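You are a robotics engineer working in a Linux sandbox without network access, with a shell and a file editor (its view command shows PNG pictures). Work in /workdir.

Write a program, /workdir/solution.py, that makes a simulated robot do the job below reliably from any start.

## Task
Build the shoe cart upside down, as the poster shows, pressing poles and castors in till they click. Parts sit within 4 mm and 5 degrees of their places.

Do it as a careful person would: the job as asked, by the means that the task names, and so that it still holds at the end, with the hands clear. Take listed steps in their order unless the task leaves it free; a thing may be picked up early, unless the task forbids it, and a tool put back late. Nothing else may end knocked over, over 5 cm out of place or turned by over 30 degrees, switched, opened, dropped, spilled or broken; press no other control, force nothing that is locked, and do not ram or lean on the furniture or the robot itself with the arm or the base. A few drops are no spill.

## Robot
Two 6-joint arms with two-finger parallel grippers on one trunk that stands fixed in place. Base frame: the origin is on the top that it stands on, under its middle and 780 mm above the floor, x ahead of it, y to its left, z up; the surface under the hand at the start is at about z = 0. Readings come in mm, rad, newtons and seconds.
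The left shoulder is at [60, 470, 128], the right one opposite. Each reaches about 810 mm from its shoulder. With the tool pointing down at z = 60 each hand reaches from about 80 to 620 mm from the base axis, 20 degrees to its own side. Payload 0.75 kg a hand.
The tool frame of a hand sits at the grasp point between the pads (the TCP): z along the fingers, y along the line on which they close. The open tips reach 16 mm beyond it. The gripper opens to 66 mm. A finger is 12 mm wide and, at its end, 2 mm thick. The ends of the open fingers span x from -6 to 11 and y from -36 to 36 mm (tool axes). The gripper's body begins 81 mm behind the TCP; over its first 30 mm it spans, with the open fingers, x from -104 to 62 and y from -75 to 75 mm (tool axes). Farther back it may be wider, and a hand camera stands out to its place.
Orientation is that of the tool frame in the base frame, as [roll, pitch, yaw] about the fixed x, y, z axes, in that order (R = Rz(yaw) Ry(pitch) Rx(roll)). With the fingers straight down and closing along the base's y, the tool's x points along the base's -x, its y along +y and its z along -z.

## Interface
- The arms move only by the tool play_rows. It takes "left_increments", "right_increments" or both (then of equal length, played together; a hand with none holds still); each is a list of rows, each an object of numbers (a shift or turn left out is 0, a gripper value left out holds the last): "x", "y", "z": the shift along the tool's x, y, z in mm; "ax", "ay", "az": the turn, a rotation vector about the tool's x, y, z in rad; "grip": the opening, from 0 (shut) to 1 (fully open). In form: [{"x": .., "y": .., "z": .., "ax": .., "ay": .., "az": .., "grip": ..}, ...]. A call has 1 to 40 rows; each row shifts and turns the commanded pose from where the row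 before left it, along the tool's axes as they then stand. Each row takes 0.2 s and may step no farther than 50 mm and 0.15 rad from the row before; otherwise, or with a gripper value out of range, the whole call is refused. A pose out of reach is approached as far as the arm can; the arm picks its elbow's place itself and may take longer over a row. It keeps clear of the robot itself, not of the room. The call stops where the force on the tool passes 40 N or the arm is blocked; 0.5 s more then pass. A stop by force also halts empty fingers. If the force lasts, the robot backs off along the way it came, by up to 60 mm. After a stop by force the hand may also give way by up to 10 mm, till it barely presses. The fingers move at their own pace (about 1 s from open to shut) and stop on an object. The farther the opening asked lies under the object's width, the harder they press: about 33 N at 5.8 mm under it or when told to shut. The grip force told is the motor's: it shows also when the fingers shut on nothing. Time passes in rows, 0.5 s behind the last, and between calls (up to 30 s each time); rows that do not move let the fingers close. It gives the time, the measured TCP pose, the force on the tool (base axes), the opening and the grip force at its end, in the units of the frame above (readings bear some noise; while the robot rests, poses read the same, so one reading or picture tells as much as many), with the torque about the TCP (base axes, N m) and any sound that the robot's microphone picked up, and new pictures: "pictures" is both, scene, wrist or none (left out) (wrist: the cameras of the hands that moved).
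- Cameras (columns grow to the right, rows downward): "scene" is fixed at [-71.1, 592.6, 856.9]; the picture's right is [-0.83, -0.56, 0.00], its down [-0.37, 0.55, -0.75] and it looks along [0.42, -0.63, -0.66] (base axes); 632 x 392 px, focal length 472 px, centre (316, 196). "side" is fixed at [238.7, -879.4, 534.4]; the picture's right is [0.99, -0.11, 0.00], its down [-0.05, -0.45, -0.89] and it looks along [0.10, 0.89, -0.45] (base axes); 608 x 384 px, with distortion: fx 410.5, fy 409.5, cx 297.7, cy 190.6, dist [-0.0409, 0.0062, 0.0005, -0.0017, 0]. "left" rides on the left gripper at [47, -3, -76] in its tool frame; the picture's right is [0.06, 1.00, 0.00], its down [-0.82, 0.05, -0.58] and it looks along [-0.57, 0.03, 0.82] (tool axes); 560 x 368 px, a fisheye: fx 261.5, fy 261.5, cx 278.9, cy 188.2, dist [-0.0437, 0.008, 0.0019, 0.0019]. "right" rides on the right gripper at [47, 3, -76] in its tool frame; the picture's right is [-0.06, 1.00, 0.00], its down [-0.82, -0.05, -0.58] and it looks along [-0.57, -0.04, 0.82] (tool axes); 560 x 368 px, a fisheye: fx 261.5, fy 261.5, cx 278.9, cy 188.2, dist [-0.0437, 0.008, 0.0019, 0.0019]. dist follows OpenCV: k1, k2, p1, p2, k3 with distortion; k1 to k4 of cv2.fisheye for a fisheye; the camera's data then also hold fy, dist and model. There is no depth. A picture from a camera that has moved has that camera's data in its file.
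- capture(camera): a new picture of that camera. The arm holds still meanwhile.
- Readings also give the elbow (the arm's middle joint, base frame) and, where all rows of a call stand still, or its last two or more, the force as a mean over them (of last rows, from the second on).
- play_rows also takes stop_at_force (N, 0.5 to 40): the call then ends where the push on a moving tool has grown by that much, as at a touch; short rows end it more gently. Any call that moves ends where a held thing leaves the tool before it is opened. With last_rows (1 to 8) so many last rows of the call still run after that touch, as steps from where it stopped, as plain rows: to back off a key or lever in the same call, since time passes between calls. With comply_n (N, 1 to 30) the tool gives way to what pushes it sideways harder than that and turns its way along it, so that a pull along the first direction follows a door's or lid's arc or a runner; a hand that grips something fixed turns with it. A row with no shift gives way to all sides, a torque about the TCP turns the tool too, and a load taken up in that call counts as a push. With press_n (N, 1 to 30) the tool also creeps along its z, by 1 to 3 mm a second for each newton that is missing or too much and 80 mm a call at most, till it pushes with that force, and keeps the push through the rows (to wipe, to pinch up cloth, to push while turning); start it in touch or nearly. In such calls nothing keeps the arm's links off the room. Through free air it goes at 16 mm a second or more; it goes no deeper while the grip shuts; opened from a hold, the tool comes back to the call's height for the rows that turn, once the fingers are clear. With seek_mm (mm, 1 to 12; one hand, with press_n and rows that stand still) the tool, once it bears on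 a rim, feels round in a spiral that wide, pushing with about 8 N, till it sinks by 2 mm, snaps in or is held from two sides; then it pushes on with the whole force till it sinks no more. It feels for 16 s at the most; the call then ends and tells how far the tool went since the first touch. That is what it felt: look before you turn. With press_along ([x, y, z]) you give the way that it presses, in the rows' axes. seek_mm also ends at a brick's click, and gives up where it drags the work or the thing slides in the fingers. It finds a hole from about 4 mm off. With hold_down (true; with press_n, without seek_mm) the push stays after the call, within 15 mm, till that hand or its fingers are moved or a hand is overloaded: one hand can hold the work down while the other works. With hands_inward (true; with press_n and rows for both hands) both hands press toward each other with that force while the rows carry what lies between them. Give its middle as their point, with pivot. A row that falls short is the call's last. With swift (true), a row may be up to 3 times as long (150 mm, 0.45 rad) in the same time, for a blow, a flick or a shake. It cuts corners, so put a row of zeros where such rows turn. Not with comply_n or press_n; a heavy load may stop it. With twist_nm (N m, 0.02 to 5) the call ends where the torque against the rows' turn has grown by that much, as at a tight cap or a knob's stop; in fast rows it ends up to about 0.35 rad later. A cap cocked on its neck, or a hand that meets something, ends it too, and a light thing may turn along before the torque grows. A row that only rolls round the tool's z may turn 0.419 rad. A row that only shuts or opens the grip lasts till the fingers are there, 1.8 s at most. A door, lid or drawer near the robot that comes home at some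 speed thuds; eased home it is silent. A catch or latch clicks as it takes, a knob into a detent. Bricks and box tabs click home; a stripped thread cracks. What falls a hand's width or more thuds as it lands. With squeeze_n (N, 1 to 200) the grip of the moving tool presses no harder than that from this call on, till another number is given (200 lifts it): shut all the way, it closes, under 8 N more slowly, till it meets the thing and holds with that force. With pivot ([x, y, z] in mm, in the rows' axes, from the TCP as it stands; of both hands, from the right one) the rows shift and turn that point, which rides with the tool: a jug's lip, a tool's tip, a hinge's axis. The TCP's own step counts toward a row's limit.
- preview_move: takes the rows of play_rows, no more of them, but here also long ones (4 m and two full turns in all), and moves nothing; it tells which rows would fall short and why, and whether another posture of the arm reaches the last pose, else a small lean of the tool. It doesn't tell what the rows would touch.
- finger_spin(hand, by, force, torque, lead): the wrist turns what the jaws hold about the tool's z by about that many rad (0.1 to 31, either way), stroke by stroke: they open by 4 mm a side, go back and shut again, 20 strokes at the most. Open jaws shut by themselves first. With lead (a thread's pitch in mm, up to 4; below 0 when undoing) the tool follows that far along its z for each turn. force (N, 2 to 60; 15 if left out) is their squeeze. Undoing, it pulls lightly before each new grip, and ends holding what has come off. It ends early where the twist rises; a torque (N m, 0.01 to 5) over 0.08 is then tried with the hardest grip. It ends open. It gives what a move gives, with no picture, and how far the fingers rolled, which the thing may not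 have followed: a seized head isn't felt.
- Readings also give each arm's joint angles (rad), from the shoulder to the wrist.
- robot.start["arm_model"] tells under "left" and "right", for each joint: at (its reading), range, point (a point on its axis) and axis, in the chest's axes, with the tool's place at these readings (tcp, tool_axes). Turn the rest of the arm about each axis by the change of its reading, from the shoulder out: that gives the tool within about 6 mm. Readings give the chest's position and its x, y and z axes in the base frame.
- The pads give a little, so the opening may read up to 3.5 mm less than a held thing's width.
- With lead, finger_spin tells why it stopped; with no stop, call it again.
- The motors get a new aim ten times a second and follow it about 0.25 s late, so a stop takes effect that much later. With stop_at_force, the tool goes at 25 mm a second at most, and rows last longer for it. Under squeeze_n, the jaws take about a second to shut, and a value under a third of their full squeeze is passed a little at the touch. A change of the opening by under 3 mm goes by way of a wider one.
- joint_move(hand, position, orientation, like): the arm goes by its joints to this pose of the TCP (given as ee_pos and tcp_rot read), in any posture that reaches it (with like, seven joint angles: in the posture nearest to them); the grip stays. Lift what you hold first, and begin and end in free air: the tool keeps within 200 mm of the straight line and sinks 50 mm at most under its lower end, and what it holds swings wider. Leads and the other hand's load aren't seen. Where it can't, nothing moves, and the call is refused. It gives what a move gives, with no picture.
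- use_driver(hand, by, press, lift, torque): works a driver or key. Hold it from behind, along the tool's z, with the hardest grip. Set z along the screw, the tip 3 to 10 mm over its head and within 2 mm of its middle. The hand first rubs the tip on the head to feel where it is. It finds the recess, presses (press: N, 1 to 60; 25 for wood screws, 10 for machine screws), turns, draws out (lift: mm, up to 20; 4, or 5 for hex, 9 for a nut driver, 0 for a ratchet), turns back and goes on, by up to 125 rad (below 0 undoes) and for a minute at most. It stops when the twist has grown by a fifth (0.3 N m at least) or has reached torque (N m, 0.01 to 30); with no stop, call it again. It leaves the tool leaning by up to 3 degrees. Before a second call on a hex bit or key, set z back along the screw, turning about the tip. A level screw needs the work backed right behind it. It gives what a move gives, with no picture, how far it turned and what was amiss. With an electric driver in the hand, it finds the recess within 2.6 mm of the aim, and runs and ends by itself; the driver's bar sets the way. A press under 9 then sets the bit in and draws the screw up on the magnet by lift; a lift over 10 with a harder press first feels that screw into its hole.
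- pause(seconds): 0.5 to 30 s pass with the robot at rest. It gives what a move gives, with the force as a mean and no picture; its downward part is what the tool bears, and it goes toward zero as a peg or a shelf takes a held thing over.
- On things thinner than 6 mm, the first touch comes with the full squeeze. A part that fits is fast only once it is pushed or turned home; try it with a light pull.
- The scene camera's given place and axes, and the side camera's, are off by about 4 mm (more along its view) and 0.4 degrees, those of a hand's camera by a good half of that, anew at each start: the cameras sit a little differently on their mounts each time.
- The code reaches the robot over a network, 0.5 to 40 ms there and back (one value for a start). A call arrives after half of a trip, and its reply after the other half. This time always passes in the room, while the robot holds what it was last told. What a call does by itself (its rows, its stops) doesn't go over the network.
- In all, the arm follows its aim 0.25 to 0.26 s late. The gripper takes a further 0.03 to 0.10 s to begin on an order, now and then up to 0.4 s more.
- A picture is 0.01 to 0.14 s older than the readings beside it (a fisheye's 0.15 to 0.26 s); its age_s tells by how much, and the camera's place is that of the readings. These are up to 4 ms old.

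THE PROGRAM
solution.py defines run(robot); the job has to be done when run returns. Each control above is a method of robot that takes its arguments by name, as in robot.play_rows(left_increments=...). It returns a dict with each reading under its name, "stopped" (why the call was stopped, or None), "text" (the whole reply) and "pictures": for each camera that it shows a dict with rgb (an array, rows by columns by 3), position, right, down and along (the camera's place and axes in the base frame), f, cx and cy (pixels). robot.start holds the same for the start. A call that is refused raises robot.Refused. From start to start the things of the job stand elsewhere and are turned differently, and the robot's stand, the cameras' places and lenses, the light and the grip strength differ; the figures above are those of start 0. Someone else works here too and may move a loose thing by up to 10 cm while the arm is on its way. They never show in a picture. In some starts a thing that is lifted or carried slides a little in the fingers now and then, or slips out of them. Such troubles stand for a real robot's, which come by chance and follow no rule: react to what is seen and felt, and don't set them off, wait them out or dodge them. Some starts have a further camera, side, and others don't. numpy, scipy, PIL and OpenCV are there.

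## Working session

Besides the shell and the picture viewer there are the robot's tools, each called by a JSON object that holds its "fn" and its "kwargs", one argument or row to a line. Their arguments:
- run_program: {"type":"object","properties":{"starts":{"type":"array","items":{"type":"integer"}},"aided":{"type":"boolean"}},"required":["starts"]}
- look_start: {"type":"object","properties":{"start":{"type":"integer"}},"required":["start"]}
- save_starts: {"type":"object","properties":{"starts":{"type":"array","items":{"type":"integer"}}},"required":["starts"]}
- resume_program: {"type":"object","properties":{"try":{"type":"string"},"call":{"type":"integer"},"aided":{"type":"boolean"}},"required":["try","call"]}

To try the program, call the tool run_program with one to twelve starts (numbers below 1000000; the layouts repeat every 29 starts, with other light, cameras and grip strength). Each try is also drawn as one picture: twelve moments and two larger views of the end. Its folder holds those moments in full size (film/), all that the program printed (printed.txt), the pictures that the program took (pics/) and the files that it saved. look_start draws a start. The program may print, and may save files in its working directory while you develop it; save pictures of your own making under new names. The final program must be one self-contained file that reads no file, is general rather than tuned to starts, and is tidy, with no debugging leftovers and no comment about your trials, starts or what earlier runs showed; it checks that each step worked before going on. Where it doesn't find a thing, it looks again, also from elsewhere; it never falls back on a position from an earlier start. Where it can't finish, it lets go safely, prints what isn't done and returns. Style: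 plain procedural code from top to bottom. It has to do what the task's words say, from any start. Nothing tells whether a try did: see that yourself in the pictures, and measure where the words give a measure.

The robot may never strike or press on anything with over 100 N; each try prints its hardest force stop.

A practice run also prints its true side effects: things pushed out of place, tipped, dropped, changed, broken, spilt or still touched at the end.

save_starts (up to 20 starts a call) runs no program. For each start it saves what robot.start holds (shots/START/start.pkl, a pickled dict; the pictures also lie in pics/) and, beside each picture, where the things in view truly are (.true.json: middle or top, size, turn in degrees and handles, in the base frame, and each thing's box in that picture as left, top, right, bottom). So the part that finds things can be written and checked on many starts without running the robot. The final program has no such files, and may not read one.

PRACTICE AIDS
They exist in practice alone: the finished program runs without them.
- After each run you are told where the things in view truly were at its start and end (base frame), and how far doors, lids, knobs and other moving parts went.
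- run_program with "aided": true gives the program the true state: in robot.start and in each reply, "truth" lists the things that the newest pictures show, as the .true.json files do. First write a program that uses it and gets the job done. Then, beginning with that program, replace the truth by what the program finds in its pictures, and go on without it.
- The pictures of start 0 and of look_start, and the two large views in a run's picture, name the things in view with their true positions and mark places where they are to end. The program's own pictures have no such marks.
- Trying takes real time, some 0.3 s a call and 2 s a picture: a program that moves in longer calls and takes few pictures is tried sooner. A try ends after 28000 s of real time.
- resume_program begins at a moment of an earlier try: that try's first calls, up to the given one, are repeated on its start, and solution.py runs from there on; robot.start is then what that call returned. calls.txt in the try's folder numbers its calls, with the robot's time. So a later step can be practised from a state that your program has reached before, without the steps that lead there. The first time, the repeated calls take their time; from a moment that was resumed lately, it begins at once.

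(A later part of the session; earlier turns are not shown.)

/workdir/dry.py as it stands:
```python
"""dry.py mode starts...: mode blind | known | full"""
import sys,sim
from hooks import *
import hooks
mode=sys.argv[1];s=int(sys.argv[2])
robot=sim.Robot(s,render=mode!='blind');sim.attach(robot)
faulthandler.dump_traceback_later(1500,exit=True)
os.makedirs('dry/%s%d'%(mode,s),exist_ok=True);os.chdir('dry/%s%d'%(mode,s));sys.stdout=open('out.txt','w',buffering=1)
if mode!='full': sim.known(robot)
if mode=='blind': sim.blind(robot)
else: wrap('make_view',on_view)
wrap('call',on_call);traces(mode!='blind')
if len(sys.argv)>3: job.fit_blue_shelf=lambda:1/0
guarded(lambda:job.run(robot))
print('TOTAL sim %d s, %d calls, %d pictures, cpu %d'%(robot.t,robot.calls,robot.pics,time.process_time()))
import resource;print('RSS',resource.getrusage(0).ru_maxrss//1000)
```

```bash
cd /workdir; cat src/84* src/95*
```

```text
# ---------------------------------------------------------------- fitting a part to the cart

CLICKING = ("pole", "castor")
PUSH = {"pole": 26, "blue shelf": 8, "sleeve": 6, "castor": 14}  # N, the most that is used
HOVER = 8  # how far over the rim a part is lined up


def cart_about(pivot, slack, turn):
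    return thing([S.white] + [p for p in S.parts if p.on == "cart"], pivot, np.repeat([slack, turn], 3))


def narrowed(view, point, radius):
    """The view with no more than what lies round the point."""
    local = apply(inv(view.pose), [point])[0]
    rows, columns = np.indices(view.usable.shape)
    x, y = project(view.lens, local)
    near = np.hypot(columns - x, rows - y) < radius * view.lens["f"] / norm(local)
    return Record(**{**vars(view), "usable": view.usable * near, "spread": view.spread / 4})


def places_in(view, item, point, radius):
    """The likeliest shifts of a thing across a view, judged round its point, each with its merit."""
    axes = np.linalg.svd([point - view.pose[:3, 3]])[2][1:]
    shifts, result = grid(*[steps(-24, 24, 1.2)] * 2) @ axes, []
    doubts = (norm(shifts, axis=1) / 70) ** 2
    merits = agreement([narrowed(view, point, radius)], item, at(shifts), 1.2) - doubts
    for _ in range(4):
        k = merits.argmax()
        merits[norm(shifts - shifts[k], axis=1) < 4] = -np.inf
        found = judged([narrowed(view, point + shifts[k], radius)],
                       with_pose(item, at(shifts[k]) @ item.pose), (3, 2, 2))
        result.append((found.poses[0, :3, 3] - point, found.merit - doubts[k]))
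    return result


def offset_between(views, ends, rims):
    """Where an end lies from a rim, given where each view shows them; and how far the views disagree."""
    rays = unit(ends - column(views, "pose")[:, :3, 3])
    across = np.eye(3) - rays[:, None] * rays[..., None]
    seen = np.einsum("nij,nj->ni", across, ends - rims)
    offset = np.linalg.solve(across.sum(0) + 1e-6 * np.eye(3), seen.sum(0))
    return offset, norm(across @ offset - seen)


def sight(part, corner, own, side):
    """Measure a held part, and give its seat in the same arm's frame.

    Its own hand's view and one from the side each tell how the part's end and the seat's rim
    lie to each other across that view, which no error of the camera's place spoils.
    """
    hand, views = part.on, [held_still(own), held_still(side)]
    check_hold(hand)
    part.pose = inv(tool(hand)) @ search(views[:1], in_fingers(part)).places[0]
    seat = seat_of(part.kind, corner)
    end, rim = place_of(part)[:3, 3], (seat @ shift(z=ENTRY[part.kind]))[:3, 3]
    held, cart = thing([part], place_of(part), np.repeat([2, .01], 3)), cart_about(at(rim), 2, .005)
    choices = []
    for picks in product(places_in(views[1], held, end, 60), *[places_in(v, cart, rim, 32) for v in views]):
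        shifts = np.array([np.zeros(3)] + [move for move, _ in picks]).reshape(2, 2, 3)
        offset, doubt = offset_between(views, end + shifts[0], rim + shifts[1])
        choices.append((sum(merit for _, merit in picks) - (doubt / 8) ** 2, shifts[0, 1], offset))
    _, side_error, offset = max(choices, key=lambda choice: choice[0])
    side, cart = with_pose(side, at(-side_error) @ side.pose), with_pose(cart, at(end - offset))
    views[1] = held_still(side)
    fits = [fit([narrowed(view, end - offset / 2, 22 + norm(offset) / 2)], [held, cart], (3, 2, 2))
            for view in views]
    offset, doubt = offset_between(views, *column(fits, "poses")[..., :3, 3].transpose(1, 0, 2))
    if column(fits, "scores").mean(0).min() < .25 or doubt > 4:
        S.last_seen["white shelf"] = middle_of(S.white)
        raise Trouble(f"the {part.kind} or its seat is not seen")
    part.pose = inv(tool(hand)) @ fit([views[0], side], [in_fingers(part, .7, OTHER[hand])], (4, 3, 2, 2)).places[0]
    return at(place_of(part)[:3, 3] - offset - rim) @ seat


def home_for(part, seat):
    """The tool pose at which the held part would sit on the seat, turned as little as may be."""
    R = inv(seat) @ place_of(part)
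    spin = np.arctan2(R[1, 0] - R[0, 1], R[0, 0] + R[1, 1])
    return seat @ rz(np.pi * round(spin / np.pi) if part is S.blue else spin) @ inv(part.pose)


def height_over(seat, part):
    return (inv(seat) @ place_of(part))[2, 3]


def poise(part, seat):
    """Bring the part just over its seat's rim. Gives the ways in which the joints are to go on."""
    ends = np.c_[SOCKETS, np.zeros(4)] if part is S.blue else [(0, 0, 0)]
    hover = raised(home_for(part, seat), ENTRY[part.kind] + HOVER)
    return settle(part.on, hover, -seat[:3, 2], apply(part.pose, ends), *((1.5, 9) if part is S.blue else (.9,)))


def push_toward(hand, T, way, force):
    """Command the tool to T, and so far beyond that it pushes with the force if it is held there."""
    q = reach(hand, T)
    drive(hand, [q + lead(hand, q, way) + S.trim[hand] + bend_under(hand, q, force)] * 2, 4)


def press(part, seat, way):
    """Lead the part down onto its seat, pushing harder as it is held up, though only lightly
    while it is still on the rim. Gives how far it has stayed over the seat."""
    hand, entry, clicks, down = part.on, ENTRY[part.kind], S.clicks, -seat[:3, 2]
    give = down @ jacobian(hand, S.q[hand]).T @ bend_under(hand, S.q[hand], down)  # mm / N
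    home, push, height, aside = inv(seat) @ home_for(part, seat), 0, height_over(seat, part), np.zeros(2)
    for _ in range(30):
        inside = height < entry - 4
        step = np.clip(5 * give, 2.5, 9 if inside and height > 7 else 4)
        push_toward(hand, seat @ shift(*aside, min(height, entry + 1) - step) @ home, way, push * down)
        last, height = height, height_over(seat, part)
        push += 4 * (last - height < 1)
        limit = PUSH[part.kind] if inside else min(PUSH[part.kind], 8)
        if S.clicks > clicks or push > limit or height < (-6 if part.kind in CLICKING else 1):
            break
        if part.kind == "castor":  # it only clicks when it is in the middle of the sleeve's bore
            aside = np.clip(aside - .5 * (inv(seat) @ place_of(part))[:2, 3], -3, 3)
    if S.clicks > clicks:  # the slightest pull would undo the click
        push_toward(hand, raised(tool(hand), -.5), way, 0 * down)
    else:
        relax(hand)
    return height


def bring_home(part, measure, is_home):
    """Line the part up by measures of its seat and press it home, as often as it takes, then open
    the fingers. Gives the seat."""
    hand, entry, clicks = part.on, ENTRY[part.kind], S.clicks
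    for aside in ((0, 0), (0, 0), (1.2, 0), (-.8, 1), (-.8, -1), (0, 0)):
        for k in range(4):
            seat = measure()
            off = norm((inv(seat) @ place_of(part))[:2, 3])
            way = poise(part, seat @ shift(*aside))
            if k and off < 4.5:
                break
        try:
            height = press(part, seat @ shift(*aside), way)
        except Trouble as trouble:
            print(trouble)
            height = height_over(seat, part)
        if S.clicks > clicks if part.kind in CLICKING else is_home(height):
            set_fingers(hand, part.grip.width + SPARE)
            if S.clicks > clicks or part.kind not in CLICKING:
                return seat
            shut(hand)
        check_hold(hand)
        glide(hand, raised(tool(hand), entry + HOVER + 2 - height), 6)
    raise Trouble(f"the {part.kind} does not go home")


def leave(part, pose):
    """Take the opened fingers off a part that now has that pose in the cart."""
    hand = part.on
    part.on, part.pose, S.held[hand] = "cart", pose, None
    withdraw(hand)


def swept(part, home):
    """The bodies that an arm and its part will pass through on the way home and back."""
    postures = reach(part.on, np.array([home, backed(home, 45), raised(home, ENTRY[part.kind])]))
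    return [b for q in postures for b in arm_bodies(part.on, q)] + [(SHAPES[part.kind], home @ part.pose)]


def follow_cart(corner, seat):
    """Move the cart's model part of the way to where that corner has been found."""
    arm, error = np.r_[SOCKETS[corner], 0], (inv(S.white.pose) @ seat)[:2, 3] - SOCKETS[corner]
    turned = np.cross(arm, np.r_[error, 0])[2] / (arm @ arm)
    S.white.pose = S.white.pose @ shift(*.3 * error) @ rz(.25 * turned)


def is_seen(part, view):
    """Whether the view shows the part where it is taken to be."""
    view = registered(view, cart_about(at(middle_of(part)), 7, .01))[0]
    return judged([held_still(view)], loose(part, place_of(part), 1.5, .02), (3, 2, 2)).merit > .4


def insert(part, corner):
    """Fit the held part at its corner while the other hand watches, and let go of it."""
    hand, kind, watcher = part.on, part.kind, OTHER[part.on]
    turned = FITTING[kind][fitting_costs(hand, kind, [present_grip(part)], corner).argmin()]
    home = seat_of(kind, corner) @ turned @ inv(part.pose)
    if turned[2, 2] < 0:
        part.pose = part.pose @ END_OVER_END
    rest(watcher)
    travel(hand, reach(hand, raised(home, ENTRY[kind] + 28)))
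    point, eye = (seat_of(kind, corner) @ shift(z=ENTRY[kind] + 8))[:3, 3], (tool(hand) @ S.mount[hand])[:3, 3]
    views = (look_at(watcher, point, distance, (8, 55), [eye], avoid=swept(part, home)) for distance in (130, 200, 300))
    fresh = [next((view for view in views if view), None)]
    if not fresh[0]:
        raise Trouble(f"the {kind}'s seat cannot be watched")

    def measure():
        return sight(part, corner, *(take(hand) + [fresh.pop()] if fresh else take(hand, watcher)))

    try:
        seat = bring_home(part, measure, lambda height: height < 7)
    except Trouble:
        for sleeve in of_kind("sleeve", "cart"):
            if sleeve.corner == corner and not is_seen(sleeve, take(watcher)[0]):
                lose(sleeve)
        raise
    part.corner = corner
    leave(part, shift(*SOCKETS[corner], SEAT[kind]) @ inv(seat) @ home_for(part, seat) @ part.pose)
    follow_cart(corner, seat)
    if kind not in CLICKING and not is_seen(part, take(watcher)[0]):
        lose(part)
        raise Trouble(f"the {kind} has not stayed on its pole")


def deliver(part, corner, onward):
    """Hand the part over till a hand holds it so that it can fit it, then fit it."""
    for _ in range(5):
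        held = present_grip(part)
        passing = taking_costs(part.kind, held) + onward[OTHER[part.on]][:, None]
        if fitting_costs(part.on, part.kind, [held], corner).min() < passing.min():
            return insert(part, corner)
        hand_over(part, passing + (part.misses - 1) * S.random.random(passing.shape))
    raise Trouble(f"found no grip to fit the {part.kind} with")


# ---------------------------------------------------------------- the job

def begin(robot):
    S.robot, S.reply = robot, robot.start
    S.fixed_cameras = [camera for camera in ("scene", "side") if camera in robot.start["pictures"]]
    S.random, S.clicks, S.margin = np.random.default_rng(0), 0, 30
    S.clutter_height = 85  # till the parts are found, they may stand anywhere
    S.parts, S.white_tint, S.command, S.trim, S.mount = [], {}, {}, {}, {}
    S.lenses, S.last_seen = robot.start["pictures"], {}
    S.q = {hand: read_joints(hand) for hand in OTHER}
    S.errors = {hand: 0 * ERROR_SPREAD for hand in OTHER}
    S.held = {hand: None for hand in OTHER}
    for hand in OTHER:
        read = frame(Rotation.from_euler("xyz", S.reply[hand + "_tcp_rot"]).as_matrix(),
                     S.reply[hand + "_ee_pos"])
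        S.mount[hand] = inv(read) @ camera_pose(S.reply["pictures"][hand])
        measure_mount(hand)
    for hand in OTHER:
        take_up(hand)
    S.white, S.blue = (new_part(kind, shift(z=-500)) for kind in ("white shelf", "blue shelf"))
    view = make_view("scene", robot.start["pictures"]["scene"])
    guess_white(view)
    note_room([view], 0, 20)


def recover():
    """After a trouble, note what has slipped out of the hands, and lift them clear."""
    call("pause", seconds=1)
    for hand in OTHER:
        try:
            if S.held[hand]:
                check_hold(hand)
        except Trouble as trouble:
            print(trouble)


def persist(attempts, step, *arguments):
    """Try a step till it works."""
    for _ in range(attempts):
        try:
            return step(*arguments)
        except Trouble as trouble:
            print("trying again:", trouble)
            recover()
    raise Trouble(f"{step.__name__} did not work in {attempts} attempts")


def find_parts(kind):
    """Make sure that the parts of a kind that are still to be fitted are known well enough to pick."""
    for _ in range(3):
        if len(of_kind(kind)) < 4:
            survey([kind], S.last_seen.pop(kind, None))
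        for part in [p for p in of_kind(kind, "table") if kind == "castor" and not p.inspected]:
            found = inspect(part)
            if found:
                part.pose, part.inspected = found.places[0], True
            if not (found and is_free(part)):
                lose(part)
        if kind not in S.last_seen:
            break


def empty_hands():
    for part in list(filter(None, S.held.values())):
        set_shelf_down() if part is S.blue else put_down(part)


def make_room(kind):
    """Lay parts elsewhere that the cart would put out of reach, even if it creeps a little."""
    cart = built_cart() + [moved(shift(x=10), one) for one in built_cart()]

    def ease(part, more_blocks=()):
        return min(picking_ways(hand, part, more_blocks).costs.min() for hand in OTHER)

    for _ in range(4):
        empty_hands()
        find_parts(kind)
        awkward = [p for p in of_kind(kind) if ease(p, cart) > 5 and ease(p, cart) > ease(p) + 2.5]
        if not awkward:
            return
        pick(*best_pick(awkward, [{hand: np.zeros(len(GRIPS[kind])) for hand in OTHER}] * len(awkward)))
    empty_hands()


def open_corners(kind):
    """The far corners come first, as parts at the near ones would be in the way."""
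    return [corner for corner in range(4) if corner not in [p.corner for p in of_kind(kind, "cart")]]


def fit_next(kind):
    """Fit a part of that kind at the first of the corners that are still open."""
    if S.last_seen.pop("white shelf", None) is not None:
        find_again(S.white)
    part, corners = S.held["left"] or S.held["right"], open_corners(kind)
    if part:
        part.misses += 1
        if part.misses % 3 == 0 or part.kind != kind:
            empty_hands()
            part = None
    onwards = [finishing_costs(kind, corner) for corner in corners]
    if part:
        look_in_hand(part)
    else:
        find_parts(kind)
        part, *way = best_pick(of_kind(kind, "table"), onwards)
        pick(part, *way)
    deliver(part, corners[0], onwards[0])


def missing():
    """The kinds of part that are not all on the cart yet, in the poster's order."""
    return [kind for kind in SEAT if (S.blue.on != "cart" if kind == "blue shelf" else open_corners(kind))]


def build_on():
    kind = missing()[0]
    fit_blue_shelf() if kind == "blue shelf" else fit_next(kind)


def get_bearings():
    S.errors = {hand: 0 * ERROR_SPREAD for hand in OTHER}
    find_shelves()
    calibrate()


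def prepare():
    persist(5, get_bearings)
    persist(3, survey, ("pole", "castor", "sleeve"))
    S.clutter_height = 45


def run(robot):
    begin(robot)
    try:
        prepare()
        persist(3, uncover_white)
        for kind in DRUMS:
            persist(5, make_room, kind)
        for _ in range(20):
            if missing():
                persist(9, build_on)
    except Trouble as trouble:
        print("giving up:", trouble)
    for step, *arguments in ([empty_hands], [rest, "left"], [rest, "right"]):
        try:
            persist(2, step, *arguments)
        except Trouble as trouble:
            print(trouble)
    print("not fitted yet: " + ", ".join(missing()) if missing() else "the cart is built")
```

```bash
cd /workdir; cat src/86*
```

```text
# ---------------------------------------------------------------- the blue shelf

# Lying flat, the shelf offers only its low rim, and that grip cannot bear it level. So the left hand
# tips it up by the rim, leans it on the left poles, and then takes it across its thickness.
PINCH = Record(pose=shift(0, -106.5, 16.5) @ rx(12 * DEG) @ ry(np.pi) @ shift(-3.4, 0, -17), width=18, firm=False)
# An edge grip aims at the shelf's middle from a slant, and the hand leans from that aim.
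EDGE_GRIPS = [Record(pose=shift(z=12) @ rz(-slant) @ shift(y=-101) @ rx(-90 * DEG) @ ry(lean) @ shift(-3),
                     lean=lean, width=23, firm=True)
              for slant, lean in np.array([(0, 0), (2.5, 0), (5, 0), (5, 5), (5, 10), (5, 15)]) * DEG]
STEEP, LEANING = 78 * DEG, 75.5 * DEG
LIFT = shift(0, 30, 40)  # takes the leaning shelf off the table and the poles


def tipped(flat, angle):
    """A shelf's pose once it is tipped up about its left lower edge."""
    return flat @ shift(y=115) @ rx(-angle) @ shift(y=-115)


def laid_flat(pose):
    """The level pose from which a shelf is tipped to about that pose."""
    return at((pose @ shift(y=115))[:3, 3] * [1, 1, 0]) @ rz(heading(pose)) @ shift(y=-115)


def tilt_of(pose):
    return np.arccos(min(pose[2, 2], 1))


def find_again(shelf):
    """Look for the blue shelf on the table, or for the cart, from one place after another."""
    top = S.blue if S.blue.on == "cart" else shelf
    for hand, aside in product(OTHER, (0, -80, 80)):
        point = middle_of(top) + [0, aside, 0]
        show = point + grid((-200, 200), (-130, 130), [0])
        view = None if S.held[hand] else look_at(hand, point, 330, (15 if point[2] > 200 else 40, 85), show=show)
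        if view and (find_cart if shelf is S.white else find_shelf)(shelf, [held_still(view)]):
            return
    raise Trouble(f"the {shelf.kind} is not found")


def take_shelf(grip, gap):
    """Take the blue shelf with the left hand."""
    pivot = S.blue.pose @ at(grip.pose[:3, 3])
    shelf = thing([S.blue], pivot, (6, 6, 5, .02, .01, .015) if grip.firm else (5, 6, 3, .012, .008, .015))
    if not grip.firm:
        shelf.bodies = [(GROOVED, shelf.bodies[0][1])]

    def locate():
        view = own_view("left")
        found = search([view], shelf)
        if found.scores[0] < .35:
            lose(S.blue)
            raise Trouble("the blue shelf is not where it was")
        S.blue.pose = found.places[0]
        return S.blue.pose @ shift(z=2 if grip.firm else -2)

    rest("right")
    set_fingers("left", gap)
    travel("left", reach("left", backed(S.blue.pose @ grip.pose, 44 if grip.firm else 60)))
    approach("left", grip, locate)
    grasp("left", S.blue, grip)


def move_by_rim(target, angle):
    """Tip the blue shelf up by its rim to that angle, and take it to the level pose that target() gives."""
    take_shelf(PINCH, 29)
    origin, start, flat = laid_flat(place_of(S.blue)), tilt_of(place_of(S.blue)), target()
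    glide("left", tipped(origin, np.linspace(start + 6 * DEG, angle, 12)) @ PINCH.pose, 9)
    check_hold("left")
    lift = 12 if angle == STEEP else 0
    way = [raised(tipped(T, angle), lift) for T in (origin, shift(y=lift) @ flat)] + [raised(tipped(flat, angle), -3)]
    glide("left", way @ PINCH.pose, 8)
    check_hold("left")


def release_rim(angle):
    """Let the shelf that is held by its rim come to rest at that angle."""
    flat, tilt = laid_flat(place_of(S.blue)), tilt_of(place_of(S.blue))
    if angle == 0:
        glide("left", raised(tipped(flat, np.linspace(tilt, 0, 12)), -2) @ PINCH.pose, 7)
    set_fingers("left", 32)
    set_free(S.blue, tipped(flat, angle))
    withdraw("left", 60)


def uncover_white():
    """Where the blue shelf lies on the white one, lay it beside that."""
    over_white = moved(S.white.pose, block((-178, 178), (-113, 113), (0, 90), 13))
    if S.blue.on == "left":
        release_rim(0)
    if S.last_seen.pop("blue shelf", None) is not None:
        find_again(S.blue)
    if clearance(balls_at(SHAPES["blue shelf"], S.blue.pose), [over_white]) < 0:
        move_by_rim(lambda: laid_flat(S.white.pose) @ shift(-15, 252), 18 * DEG)
        release_rim(0)


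def leaning_place():
    """The level pose from which the blue shelf, tipped up, leans on the left poles."""
    touch = (S.white.pose @ shift(0, SOCKETS[0, 1] + 8, 230 * np.sin(LEANING)))[:3, 3]
    return at(touch * [1, 1, 0]) @ rz(heading(S.white.pose)) @ shift(y=230 * np.cos(LEANING) - 115)


def shelf_seat():
    return S.white.pose @ shift(z=SEAT["blue shelf"])


def turning_way(grip, stops):
    """Tool poses for rows of x, y, z, heading and swing, at none of which the shelf's weight
    turns it between the pads."""
    return at(stops[:, :3]) @ rz(stops[:, 3] * DEG) @ rx((stops[:, 4] + 180) * DEG) @ ry(grip.lean)


def plan_turning():
    """A grip on the leaning shelf's upper edge, and a way to turn it round as it hangs and to
    swing it level over the poles. A first guess is improved by small random changes."""
    blocks = obstacles("left", S.blue)

    def cost(grip, stops):
        start, home = S.blue.pose @ grip.pose, shelf_seat() @ rz(np.pi) @ grip.pose
        way = straight_way(LIFT @ start, [*turning_way(grip, stops), raised(home, ENTRY["blue shelf"] + 44)], 30)
        q = posture("left", np.array([backed(start, 44), start, *way, home, backed(home, 40)]))[0]
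        room = min(arm_clearance("left", q, 46, blocks).min() + 20,
                   clearance(balls_at(SHAPES["blue shelf"], way @ inv(grip.pose)), blocks).min())
        beyond = np.maximum(LOW - q, q - HIGH).clip(0).max(1)
        jerk = np.abs(np.diff(q, axis=0)).max() > 1
        return (2 * strain(q).mean() + 100 * (beyond ** 2).sum() + (max(40 - room, 0) / 15) ** 2
                + HOPELESS * jerk + 3 * grip.lean + (norm(stops - guess) / 250) ** 2)

    stops = guess = np.array([(335, 290, 335, 15, 0), (335, 360, 335, 100, 0), (335, 360, 335, 180, 0),
                              (335, 360, 355, 180, 45), (335, 360, 375, 180, 90)]) + [0, S.white.pose[1, 3], 0, 0, 0]
    grip = min(EDGE_GRIPS, key=lambda grip: cost(grip, stops))
    least = cost(grip, stops)
    for _ in range(400):
        changed = stops + S.random.normal(size=stops.shape) * [12, 12, 8, 6, 0] * (S.random.random((5, 1)) < .4)
        changed[-1, 2] = max(changed[-1, 2], 372)
        least, stops = min((least, stops), (cost(grip, changed), changed), key=lambda pair: pair[0])
    if least > 6:
        raise Trouble("no way to turn the blue shelf")
    return grip, [*turning_way(grip, stops), raised(shelf_seat(), ENTRY["blue shelf"] + 44) @ rz(np.pi) @ grip.pose]


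def shelf_in_cart(views):
    """The blue shelf's pose in the cart, as views of both show it."""
    cart = cart_about(shelf_seat(), 8, .02)
    views = [Record(**{**vars(registered(view, cart)[0]), "spread": view.spread}) for view in views]
    shelf = thing([S.blue], place_of(S.blue) @ at(S.blue.grip.pose[:3, 3]), (6, 6, 6, .04, .015, .03))
    found = search(views, shelf, [cart_about(shelf_seat(), 1e-3, 1e-6)], seeds=5)
    if found.scores.min() < .3:
        raise Trouble("the blue shelf or the poles are not seen")
    return inv(found.places[1]) @ found.places[0]


def highest_corner(pose):
    return apply(pose, np.c_[SOCKETS, np.zeros(4)])[:, 2].max() - SEAT["blue shelf"]


def lower_shelf():
    """Lower the level shelf onto the poles' tips while the right hand watches, and let go."""
    point = (shelf_seat() @ shift(0, -70, 55))[:3, 3]
    show = apply(shelf_seat(), grid((-175, 175), (-105, 105), (20, 80)))
    avoid, eyes = swept(S.blue, home_for(S.blue, shelf_seat())), []

    def measure():
        views = take("right") if eyes else []
        for _ in range(4):
            if len(views) < 2:
                view = look_at("right", point, 240, (-15, 35), [v.pose[:3, 3] for v in views], show, avoid=avoid)
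                views += [view] if view else []
        check_hold("left")
        if len(views) < 2:
            raise Trouble("the blue shelf cannot be watched")
        eyes.append(views[-1].pose)
        seen = S.white.pose @ shelf_in_cart(views)
        error = at((tool("left") - seen @ S.blue.grip.pose)[:3, 3])
        S.blue.pose = inv(tool("left")) @ error @ seen
        return error @ shelf_seat()

    bring_home(S.blue, measure, lambda height: height < 20 and highest_corner(shelf_in_cart(take("right"))) < 25)
    leave(S.blue, shift(z=SEAT["blue shelf"]) @ rz(np.pi))
    if highest_corner(shelf_in_cart(take("right"))) > 4:
        print("the blue shelf is not quite down")


def set_shelf_down():
    """Take the held shelf back the way it has come."""
    if not S.blue.grip.firm:
        return release_rim(0)
    way = np.array(S.blue.way)
    come = norm(untwist(inv(way) @ tool("left")) * [1, 1, 1, 150, 150, 150], axis=1).argmin()
    glide("left", way[come::-1], 10)
    set_fingers("left", 46)
    set_free(S.blue, place_of(S.blue))
    withdraw("left")


def fit_blue_shelf():
    """Get the blue shelf onto the poles, from wherever it is."""
    if S.blue.on == "left":
        S.blue.misses += 1
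        if not S.blue.grip.firm or S.blue.misses % 2 == 0:
            set_shelf_down()
    if S.last_seen.pop("blue shelf", None) is not None:
        find_again(S.blue)
    if S.blue.on == "table":
        if tilt_of(S.blue.pose) < 45 * DEG:
            move_by_rim(leaning_place, STEEP)
            release_rim(LEANING)
        grip, way = plan_turning()
        take_shelf(grip, 46)
        S.blue.way = [tool("left"), LIFT @ tool("left"), *way]
        glide("left", S.blue.way[1:], 12)
        check_hold("left")
    if S.blue.on == "left":
        lower_shelf()
```

```bash
cd /workdir; grep -n "" runs/033_start42/out.txt | sed -n 1,110p | cut -c1-260; ls runs/033_start42; head -c 1500 runs/033_start42/calls.txt
```

```text
1:[2 2s] > find_shelves
2:[6 15s] < find_shelves white [346.5  -1.9  -0.5] 0.3 blue [347.5 260.8  -0.3] | true [335.0, 270.0, 17.0] y0 t0 mine [347.5 260.8  16.7]
3:[6 15s] > calibrate
4:[44 157s] < calibrate white [337.7   1.4   0.1] 0.09 blue [340.3 264.4  -0.1] | true [335.0, 270.0, 17.0] y0 t0 mine [340.3 264.4  16.9]
5:[44 157s] > survey ('pole', 'castor', 'sleeve')
6:[63 204s]  > inspect castor [ 184.4 -135.7   22.7]
7:[69 226s]  < inspect v24 [ 233.  -147.9   26.3] 0.77 0.13
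8:[69 226s]  > inspect castor [ 175.1 -205.2   59.5]
9:[75 243s]  < inspect v26 [ 158.3 -188.3    3.3] 0.86 0.22
10:[75 244s] < survey v26 ['white shelf@[338.   1.  17.]', 'blue shelf@[340. 264.  17.]', 'pole@[ 338. -278.   29.]', 'pole@[ 338. -318.   29.]', 'pole@[ 335. -398.   29.]', 'pole@[ 337. -358.   32.]', 'rack@[ 341. -338.   29.]', 'castor@[ 560. -198.   38.]', 
11:[75 244s] > uncover_white
12:[75 244s] < uncover_white white [337.7   1.4   0.1] 0.09 blue [340.3 264.4  -0.1] | true [335.0, 270.0, 17.0] y0 t0 mine [340.3 264.4  16.9]
13:[75 245s] > pick sleeve@[551. -59.  19.] tilt 0 right w22 [-5.  0. 26.] z[ 0.5  0.  -0.9] cost 0.0 wider 0.0
14:[79 255s]  locate v27 0.58 0.57 [-1.  -2.5 55.2  0.   0.1  0. ]
15:[82 259s]  locate v28 0.59 0.59 [-0.   2.1 41.8 -0.1 -0.2  0. ]
16:[83 261s]  arrived [ 1.4 -0.3 -1.5  0.1  0.5  0. ]
17:[83 261s]  closed in [ 1.4 -0.3 -1.5  0.1  0.5  0. ]
18:[84 263s]   shut right 21.9
19:[84 263s]  < grasp right 21.9 | true [549.0, -51.0, 17.0] y37 t0 mine [550.7 -56.3  27.7]
20:[87 270s]  < look_in_hand v29 0.69 [ 1.6  0.5 -2.1  0.1  0.   0.1] gap 21.9
21:[87 270s] < pick gap 21.9
22:[87 270s] > put_down sleeve
23:[91 286s] < put_down [ 120.4 -323.    18.3] [-0. -0.  1.]
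24:[91 286s] > survey ['sleeve'] [ 120.4 -323.    18.3]
25:[94 290s]  > inspect sleeve [ 120.9 -321.2   24.9]
26:[100 299s]  < inspect v32 [ 120.5 -323.2    4.6] 0.89 1.0
27:[100 299s] < survey v32 ['white shelf@[338.   1.  17.]', 'blue shelf@[340. 264.  17.]', 'pole@[ 338. -278.   29.]', 'pole@[ 338. -318.   29.]', 'pole@[ 335. -398.   29.]', 'pole@[ 337. -358.   32.]', 'rack@[ 341. -338.   29.]', 'castor@[ 560. -198.   38.]',
28:[100 300s] > inspect castor [ 572.2 -200.2   32.7]
29:[106 315s] < inspect v34 [ 530.7 -190.6    4.3] 0.86 0.18
30:[106 315s] > inspect castor [ 225.  -177.9   58.2]
31:[112 328s] < inspect v36 [ 210.2 -177.5   14.1] 0.83 0.06
32:[112 331s] > pick castor@[ 199. -129.   18.] tilt 101 right w7 [-4.  6. -1.] z[ 0.5 -0.8  0.4] cost 0.81 wider 0.0
33:[116 338s]  locate v37 0.66 0.66 [ 5.  -2.2 59.9  2.1  1.3 -1.5]
34:[119 343s]  locate v38 0.63 0.62 [-1.5  1.2 39.5  0.3  0.9  0.3]
35:[120 344s]  arrived [ 0.3 -0.1  0.1  0.3 -0.3 -0.3]
36:[120 344s]  closed in [ 0.3 -0.1  0.1  0.3 -0.3 -0.3]
37:[121 345s]   shut right 6.6
38:[121 345s]  < grasp right 6.6 | true [200.0, -141.0, 26.0] y-91 t97 mine [ 203.8 -143.5   28. ]
39:[124 350s]  < look_in_hand v39 0.55 [ 2.9  0.3 -0.5  1.2 -1.6  0.8] gap 6.6
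40:[124 350s] < pick gap 6.6
41:[124 350s] > put_down castor
42:[128 369s] < put_down [ 572.  -378.9   34.3] [0. 1. 0.]
43:[128 369s] > survey ['castor'] [ 572.  -378.9   34.3]
44:[131 375s]  > inspect castor [ 596.3 -363.8   22.5]
45:[137 388s]  < inspect v42 [ 552.5 -378.1    5.2] 0.81 0.21
46:[137 388s] < survey v42 ['white shelf@[338.   1.  17.]', 'blue shelf@[340. 264.  17.]', 'pole@[ 338. -278.   29.]', 'pole@[ 338. -318.   29.]', 'pole@[ 335. -398.   29.]', 'pole@[ 337. -358.   32.]', 'rack@[ 341. -338.   29.]', 'castor@[ 560. -198.   31.]',
47:[137 389s] > fit_next pole [0, 1, 2, 3]
48:[137 390s]  > pick pole@[ 338. -318.   29.] tilt 90 right w15 [ -4.   0. 141.] z[ 0.9  0.  -0.3] cost 0.0 wider 0.0
49:[141 400s]   locate v43 0.79 0.79 [  4.6 -10.8  51.    1.8  -2.1   2.8]
50:[147 410s]   locate v44 0.8 0.8 [ 2.6 -1.  31.6  0.1 -1.1 -0.4]
51:[148 412s]   arrived [ 5.2  3.7  6.6 -0.3  0.9  0.7]
52:[148 412s]   closed in [ 5.2  3.7  6.6 -0.3  0.9  0.7]
53:[149 415s]    shut right 11.8
54:[149 415s]   < grasp right 11.8 | true [335.0, -314.0, 28.0] y-90 t90 mine [ 346.6 -321.2   23. ]
55:[152 422s]   < look_in_hand v45 0.74 [ 1.7  0.7  7.3 -1.4  0.7  1.1] gap 11.8
56:[152 422s]  < pick gap 11.8
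57:[152 422s]  > insert pole right 0 w15 [  4.  -1. 140.] z[ 0.9 -0.  -0.3]
58:[158 451s]   < sight v47 off [-17.    1.3  17.3] tilt [-3.1 -0.1] local [-0.1 -1.6  5.9] doubt 0.64 sc [0.68, 0.44] | true [472.0, 114.0, 202.0] y-57 t4 mine [478.1 102.6 211.3]
59:[162 477s]   < poise off [  2.8 -17.5  -4.1] tilt [-2.4  1.5]
60:[165 482s]   < sight v49 off [  7.3 -20.5  -5.8] tilt [-2.4  1.6] local [-4.6  1.3  7.5] doubt 0.14 sc [0.56, 0.44] | true [499.0, 94.0, 179.0] y-59 t3 mine [499.8  88.2 189.8]
61:[169 509s]   < poise off [  3.6 -18.7  -5.9] tilt [-2.3  1.5]
62:[172 515s]   < sight v51 off [  4.7 -23.   -5.8] tilt [-2.5  0.8] local [-5.6  7.2  8.1] doubt 0.01 sc [0.6, 0.43] | true [495.0, 96.0, 179.0] y-60 t3 mine [495.9  89.5 190.5]
63:[176 540s]   < poise off [  1.  -15.6   4.8] tilt [-2.6  0.8]
64:[179 545s]   < sight v53 off [  0.7 -15.3   4.7] tilt [-2.8  0.9] local [-4.9  6.7  6.4] doubt 0.57 sc [0.52, 0.41] | true [492.0, 103.0, 188.0] y-61 t3 mine [491.9  96.8 199.2]
65:[183 569s]   < poise off [  0.5 -15.8   3.8] tilt [-2.6  1. ]
66:[188 584s]   < press height 28.54 [  8.4 -23.7] F [2.2 6.4 5.1] 28.6/11 28.6/12 28.5/17 28.5/22 26.5/5
67:[192 591s]   < sight v55 off [ 11.9 -37.3   2.8] tilt [-9.  0.] local [-3.   5.3  5.2] doubt 0.55 sc [0.7, 0.39] | true [485.0, 79.0, 187.0] y-64 t9 mine [488.2  71.2 194.3]
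68:[196 613s]   < poise off [  1.2 -19.9  -4.8] tilt [-2.2  1.6]
69:[199 619s]   < sight v57 off [  2.5 -26.6  -7.7] tilt [-1.7  2.9] local [-6.   8.8  5.9] doubt 0.18 sc [0.65, 0.44] | true [495.0, 99.0, 179.0] y-65 t3 mine [495.6  93.1 186.3]
70:[203 639s]   < poise off [ -0.7 -20.6  -6.2] tilt [-2.   1.7]
71:[206 644s]   < sight v59 off [ -4.8 -21.8  -4.8] tilt [-1.3  2. ] local [-3.5  9.2  3. ] doubt 0.82 sc [0.62, 0.47] | true [491.0, 102.0, 179.0] y-65 t2 mine [491.6  95.9 186.3]
72:[210 661s]   < poise off [ -0.7 -21.5  -8.8] tilt [-1.7  2.1]
73:[213 666s]   < sight v61 off [  0.8 -22.5  -6.1] tilt [-2.  2.] local [-4.3 10.5  0.3] doubt 1.09 sc [0.64, 0.44] | true [495.0, 102.0, 179.0] y-66 t3 mine [494.5  96.5 182.3]
74:[217 684s]   < poise off [ -2.1 -22.   -7. ] tilt [-1.7  1.9]
75:[225 709s]   < press height 21.11 [  6.5 -31.8] F [1.7 7.4 6.5] 19.5/2 19.1/6 21.0/10 21.7/13 21.7/17 21.7/22 21.1/27 19.5/6
76:[229 720s]   < sight v63 off [  5.  -46.7  -7.1] tilt [-7.7  0. ] local [0.3 6.6 4.8] doubt 0.41 sc [0.58, 0.4] | true [483.0, 72.0, 183.0] y-68 t8 mine [488.1  63.  184.6]
77:[229 720s]   ! poise out of the right arm's reach
78:[229 720s]  ! insert out of the right arm's reach
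79:[229 720s] ! fit_next out of the right arm's reach
80:trying again: out of the right arm's reach
81:[230 722s] > fit_next pole [0, 1, 2, 3]
82:[232 726s]  < look_in_hand v64 0.68 [ 6.5  1.   6.5 -4.7  0.2  0.6] gap 11.7
83:[232 726s]  > insert pole right 0 w15 [  5.  -1. 145.] z[ 0.9 -0.1 -0.3]
84:[239 757s]   < sight v66 off [-13.6 -12.8  24.4] tilt [-3.2  0. ] local [-1.5  9.4  1.5] doubt 0.1 sc [0.64, 0.44] | true [478.0, 107.0, 210.0] y-60 t4 mine [479.6  99.7 213.9]
85:[243 780s]   < poise off [  1.6 -20.7  -6.2] tilt [-2.   1.5]
86:[246 786s]   < sight v68 off [  4.7 -22.8 -13.9] tilt [-2.2  1.9] local [-4.2 10.6  8.4] doubt 0.54 sc [0.59, 0.43] | true [497.0, 102.0, 179.0] y-61 t3 mine [498.2  95.9 182.5]
87:[250 806s]   < poise off [ -1.4 -22.   -8.7] tilt [-1.6  2.1]
88:[253 811s]   < sight v70 off [  7.2 -19.6  -9.7] tilt [-4.3  1.3] local [-5.2  9.1  7.8] doubt 0.59 sc [0.53, 0.47] | true [492.0, 102.0, 187.0] y-62 t5 mine [494.   96.  185.9]
89:[257 833s]   < poise off [ -2.9 -23.9 -11.4] tilt [-1.3  2.4]
90:[260 837s]   < sight v72 off [ -4.6 -24.4  -3.9] tilt [-1.3  2.5] local [-3.6  9.5 -0.3] doubt 0.88 sc [0.53, 0.5] | true [491.0, 100.0, 185.0] y-63 t3 mine [491.9  94.7 183.9]
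91:[264 851s]   < poise off [ -1.6 -23.4 -10.3] tilt [-1.6  2.1]
92:[272 884s]   < press height 17.91 [  7.5 -32.2] F [2.2 8.8 6. ] 16.1/4 16.0/9 16.0/9 17.8/13 17.8/18 18.4/23 17.9/25 16.2/6
93:[276 892s]   < sight v74 off [  7.4 -42.5 -13.2] tilt [-7.1 -0.4] local [-1.4  1.9  9.1] doubt 0.42 sc [0.53, 0.51] | true [486.0, 70.0, 183.0] y-65 t8 mine [490.4  61.5 183. ]
94:[276 892s]   ! poise out of the right arm's reach
95:[276 892s]  ! insert out of the right arm's reach
96:[276 892s] ! fit_next out of the right arm's reach
97:trying again: out of the right arm's reach
98:[277 895s] > fit_next pole [0, 1, 2, 3]
99:[277 895s]  > put_down pole
100:[281 922s]  < put_down [ 410.5 -521.7   57.1] [-0.9  0.3 -0.3]
101:[281 922s]  > survey ['pole'] [ 410.5 -521.7   57.1]
102:[285 938s]  < survey v75 ['white shelf@[338.   1.  17.]', 'blue shelf@[340. 264.  17.]', 'pole@[ 338. -278.   29.]', 'pole@[ 335. -398.   29.]', 'pole@[ 337. -358.   32.]', 'rack@[ 341. -338.   29.]', 'castor@[ 560. -198.   31.]', 'castor@[ 214. -178.   54
103:[285 939s]  > pick pole@[ 335. -398.   29.] tilt 90 right w15 [-10.   0. 144.] z[ 0.9  0.  -0.3] cost 1.2 wider 0.0
104:[289 949s]   locate v76 0.69 0.68 [ 0.  -9.7 55.2  1.4 -1.6  2.4]
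105:[293 956s]   locate v77 0.67 0.67 [ 0.8 -2.2 38.   0.8 -0.2  2.4]
106:[294 958s]   arrived [ 2.8  1.7 -1.3 -0.4  0.5 -1. ]
107:[294 958s]   closed in [ 2.8  1.7 -1.3 -0.4  0.5 -1. ]
108:[295 961s]    shut right 14.6
109:[295 961s]   < grasp right 14.6 | true [335.0, -395.0, 28.0] y-90 t90 mine [ 341.2 -400.9   27.9]
110:[298 969s]   < look_in_hand v78 0.6 [-0.   0.7  0.7 -0.4 -0.1 -0.5] gap 14.6
calls.txt
film.png
out.txt
printed.txt
solution.py
state_500.pkl
state_565.pkl
state_698.pkl
views
watchdog.txt
1 0.9 s joint_move
2 1.6 s joint_move
3 4.4 s play_rows
4 5.7 s play_rows
5 6.7 s pause
6 6.7 s capture
7 17.4 s play_rows
8 18.4 s pause
9 18.4 s capture
10 23.9 s play_rows
11 24.9 s pause
12 24.9 s capture
13 29.6 s play_rows
14 30.6 s pause
15 30.6 s capture
16 35.0 s play_rows
17 36.0 s pause
18 36.0 s capture
19 40.7 s play_rows
20 41.7 s pause
21 41.7 s capture
22 48.4 s play_rows
23 49.4 s pause
24 49.4 s capture
25 52.1 s play_rows
26 55.3 s play_rows
27 56.3 s pause
28 56.3 s capture
29 63.5 s play_rows
30 64.5 s pause
31 64.5 s capture
32 67.4 s play_rows
33 68.4 s pause
34 68.4 s capture
35 75.2 s play_rows
36 76.2 s pause
37 76.2 s capture
38 79.0 s play_rows
39 80.0 s pause
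40 80.0 s capture
41 83.9 s play_rows
42 84.9 s pause
43 84.9 s capture
44 89.8 s play_rows
45 91.8 s play_rows
46 95.5 s play_rows
47 96.6 s pause
48 96.6 s capture
49 99.8 s play_rows
50 100.8 s pause
51 100.8 s capture
52 105.1 s play_rows
53 106.2 s pause
54 106.2 s capture
55 108.1 s play_rows
56 109.2 s pause
57 109.2 s capture
58 116.0 s play_rows
59 117.0 s pause
60 117.0 s capture
61 119.4 s play_rows
62 120.4 s pause
63 120.4 s capture
64 132.3 s play_rows
65 133.3 s pause
66 133.3 s capture
67 137.1 s play_rows
68 138.1 s pause
69 138.1 s capture
70 141.9 s play_rows
71 142.9 s pause
72 142.9 s capture
73 149.5 s play_rows
74 150.5 s pause
75 150.5 s capture
76 155.8 s play_rows
77 158.9 s play_rows
78 159.9 s pause
79 159.9 s capture
80 162.2 s play_rows
81 163.2 s pause
82 163.2 
```

```bash
cd /workdir; cat off.py t50.py t83.py; cat dryall.sh; wc -l sim.py dry.py; cat ed.py build.py
```

```text
"""offline helpers"""
import os;os.environ['OMP_NUM_THREADS']='1'
import build,job,pickle,json,glob,time,tab
from job import *
np.set_printoptions(suppress=True,linewidth=200,precision=2)
def fake(s):
    st=pickle.load(open(f'/workdir/shots/{s}/start.pkl','rb'))
    S.reply=st;S.q={h:read_joints(h) for h in OTHER};S.errors={h:0*ERROR_SPREAD for h in OTHER};S.parts=[];S.held={h:None for h in OTHER};S.rack=None
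    S.random=np.random.default_rng(0);S.margin=16;S.white_tint={};S.lenses=st["pictures"];S.clutter_height=45
    S.mount={h:inv(frame(Rotation.from_euler('xyz',st[h+'_tcp_rot']).as_matrix(),st[h+'_ee_pos']))@camera_pose(st['pictures'][h]) for h in OTHER}
    return st
def picture(v,scale=1,gamma=.7):
    im=((v.lens['rgb']/255.)**gamma*255).astype(np.uint8);return cv2.resize(im,None,fx=scale,fy=scale,interpolation=cv2.INTER_CUBIC)
COLS=[(255,0,0),(0,255,0),(255,0,255),(0,255,255),(255,255,0)]
def draw(v,groups,cam=None,scale=2,others=()):
    im=picture(v,scale)
    for k,b in enumerate(groups):
        for p in edges(v,v.pose if cam is None else cam,b,sum(groups[:k]+groups[k+1:],list(others)))[1]:
            x,y=((p+.5)*scale-.5).round().astype(int);im[y:y+1+(scale>2),x:x+1+(scale>2)]=COLS[k%5]
    return im
def crop(im,v,p,scale,half,cam=None,size=None):
    x,y=((project(v.lens,apply(inv(v.pose if cam is None else cam),[p])[0])+.5)*scale).astype(int);half=int(half*scale)
    x=int(np.clip(x,0,im.shape[1]));y=int(np.clip(y,0,im.shape[0]))
    im=np.pad(im,((half,half),(half,half),(0,0)))[y:y+2*half,x:x+2*half];return cv2.resize(im,(size,size),interpolation=cv2.INTER_AREA) if size else im
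def save(ims,out='/workdir/v/a.png',cols=2):
    h=max(i.shape[0] for i in ims);w=max(i.shape[1] for i in ims);M=np.zeros((h*-(-len(ims)//cols),w*cols,3),np.uint8)
    for k,i in enumerate(ims): M[k//cols*h:k//cols*h+i.shape[0],k%cols*w:k%cols*w+i.shape[1]]=i if i.ndim==3 else i[...,None]
    cv2.imwrite(out,M[...,::-1])
def label(im,t):
    im=np.ascontiguousarray(im);cv2.putText(im,str(t),(3,12),0,.42,(255,255,0),1,cv2.LINE_AA);return im
def load(run,n,parts=True):
    d=pickle.load(open(glob.glob(f'/workdir/runs/{run}/views/%03d.pkl'%n)[0],'rb'))
    S.q=d['q'];S.errors=d['errors'];S.mount=d['mount'];S.white_tint=d.get('white',{'left':np.array([5.18,-.01,.03]),'right':np.array([5.13,-.03,.03])});S.clutter_height=45;S.reply={h+'_finger_gap':d['gaps'][h] for h in OTHER}
    S.held={h:None for h in OTHER};S.random=getattr(S,'random',None) or np.random.default_rng(0);S.margin=18
    if parts:
        S.parts=[]
        for k,on,T in d['parts']: new_part(k,T).was=on
        if S.parts: S.white,S.blue=S.parts[:2]
    S.lenses={**pickle.load(open('/workdir/shots/0/start.pkl','rb'))['pictures'],d['camera']:d['lens']} if not hasattr(S,'lenses') else {**S.lenses,d['camera']:d['lens']}
    v=make_view(d['camera'],d['lens']);v.truth=d['truth'];v.n=n;return v
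def room(wall=740,y=5): S.furniture,S.clutter=([moved(shift(wall,y),b) for b in bl] for bl in (FURNITURE,SIDE_CLUTTER))
room()
def state(path):
    d,c,v=pickle.load(open('/workdir/runs/'+path,'rb'));vars(S).update(d)
import sys,pickle,numpy as np,cv2
run=sys.argv[1];ims=[]
for n in sys.argv[2:]:
    d=pickle.load(open(f'runs/{run}/views/{int(n):03d}.pkl','rb'));im=np.ascontiguousarray(d['lens']['rgb'][:368,:560]).copy()
    cv2.putText(im,f"{n} {d['camera']} c{d['call']}",(5,18),0,.6,(255,255,0),2);ims.append(im)
while len(ims)%3: ims.append(0*ims[0])
cv2.imwrite('v/a.png',np.vstack([np.hstack(ims[i:i+3]) for i in range(0,len(ims),3)])[...,::-1])
import sys,re,glob
for f in sorted(glob.glob('runs/%s_start*/out.txt'%sys.argv[1])):
    on=False
    for l in open(f):
        if '> insert' in l:
            on=sys.argv[2] in l
            if on: print(f[9:16],l.strip()[:110])
        if on and '< sight' in l: s=l
        if on and '< poise' in l: p=l
        if on and '< press' in l: print('     S',re.sub(r'\s+',' ',s[s.index('sight')+5:s.index('|') if '|' in s else None]));print('     P',re.sub(r'\s+',' ',p[p.index('off'):]),re.sub(r'\s+',' ',l[l.index('height'):])[:230])
        if on and ('HEARD' in l or 'NOCL' in l or '!' in l): print('        ',l.strip()[:100])
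mode=$1; shift
printf '%s\n' "$@" | xargs -P2 -I{} timeout 560 python dry.py $mode {}
for s in "$@"; do echo "== $s: $(grep -c hand_over dry/$mode$s/out.txt) hand-overs; $(tail -1 dry/$mode$s/out.txt); miss $(grep ENTER dry/$mode$s/out.txt | sed 's/.*miss \[\([0-9. ]*\)\].*/\1/' | tr '\n' ' ')"; grep -E 'trying|giving|CLOSE|Error|elsewhere|LET GO' dry/$mode$s/out.txt | cut -c1-150| sed 's/CLOSE arm \([a-z]*\).*/CLOSE \1/' | uniq -c; done
  147 sim.py
   16 dry.py
  163 total
def sub(f,a,b):
    s=open('/workdir/src/'+f).read(); assert s.count(a)==1,(f,a,s.count(a)); open('/workdir/src/'+f,'w').write(s.replace(a,b))
def redef(f,name,text):
    """replace a top-level def (with decorators kept) by text"""
    import re
    s=open('/workdir/src/'+f).read();a=s.index('def '+name+'(');m=re.search(r'\n\n\n(?=\S)|\n\n\n$',s[a:]);b=a+m.start() if m else len(s.rstrip())
    text=text.strip('\n')
    open('/workdir/src/'+f,'w').write(s[:a]+text+s[b:] if text else s[:a]+s[b+3:])
import glob
src=''.join(open(f).read() for f in sorted(glob.glob('/workdir/src/[0-9]*.py'))).rstrip()+'\n'
open('/workdir/job.py','w').write(src)
```

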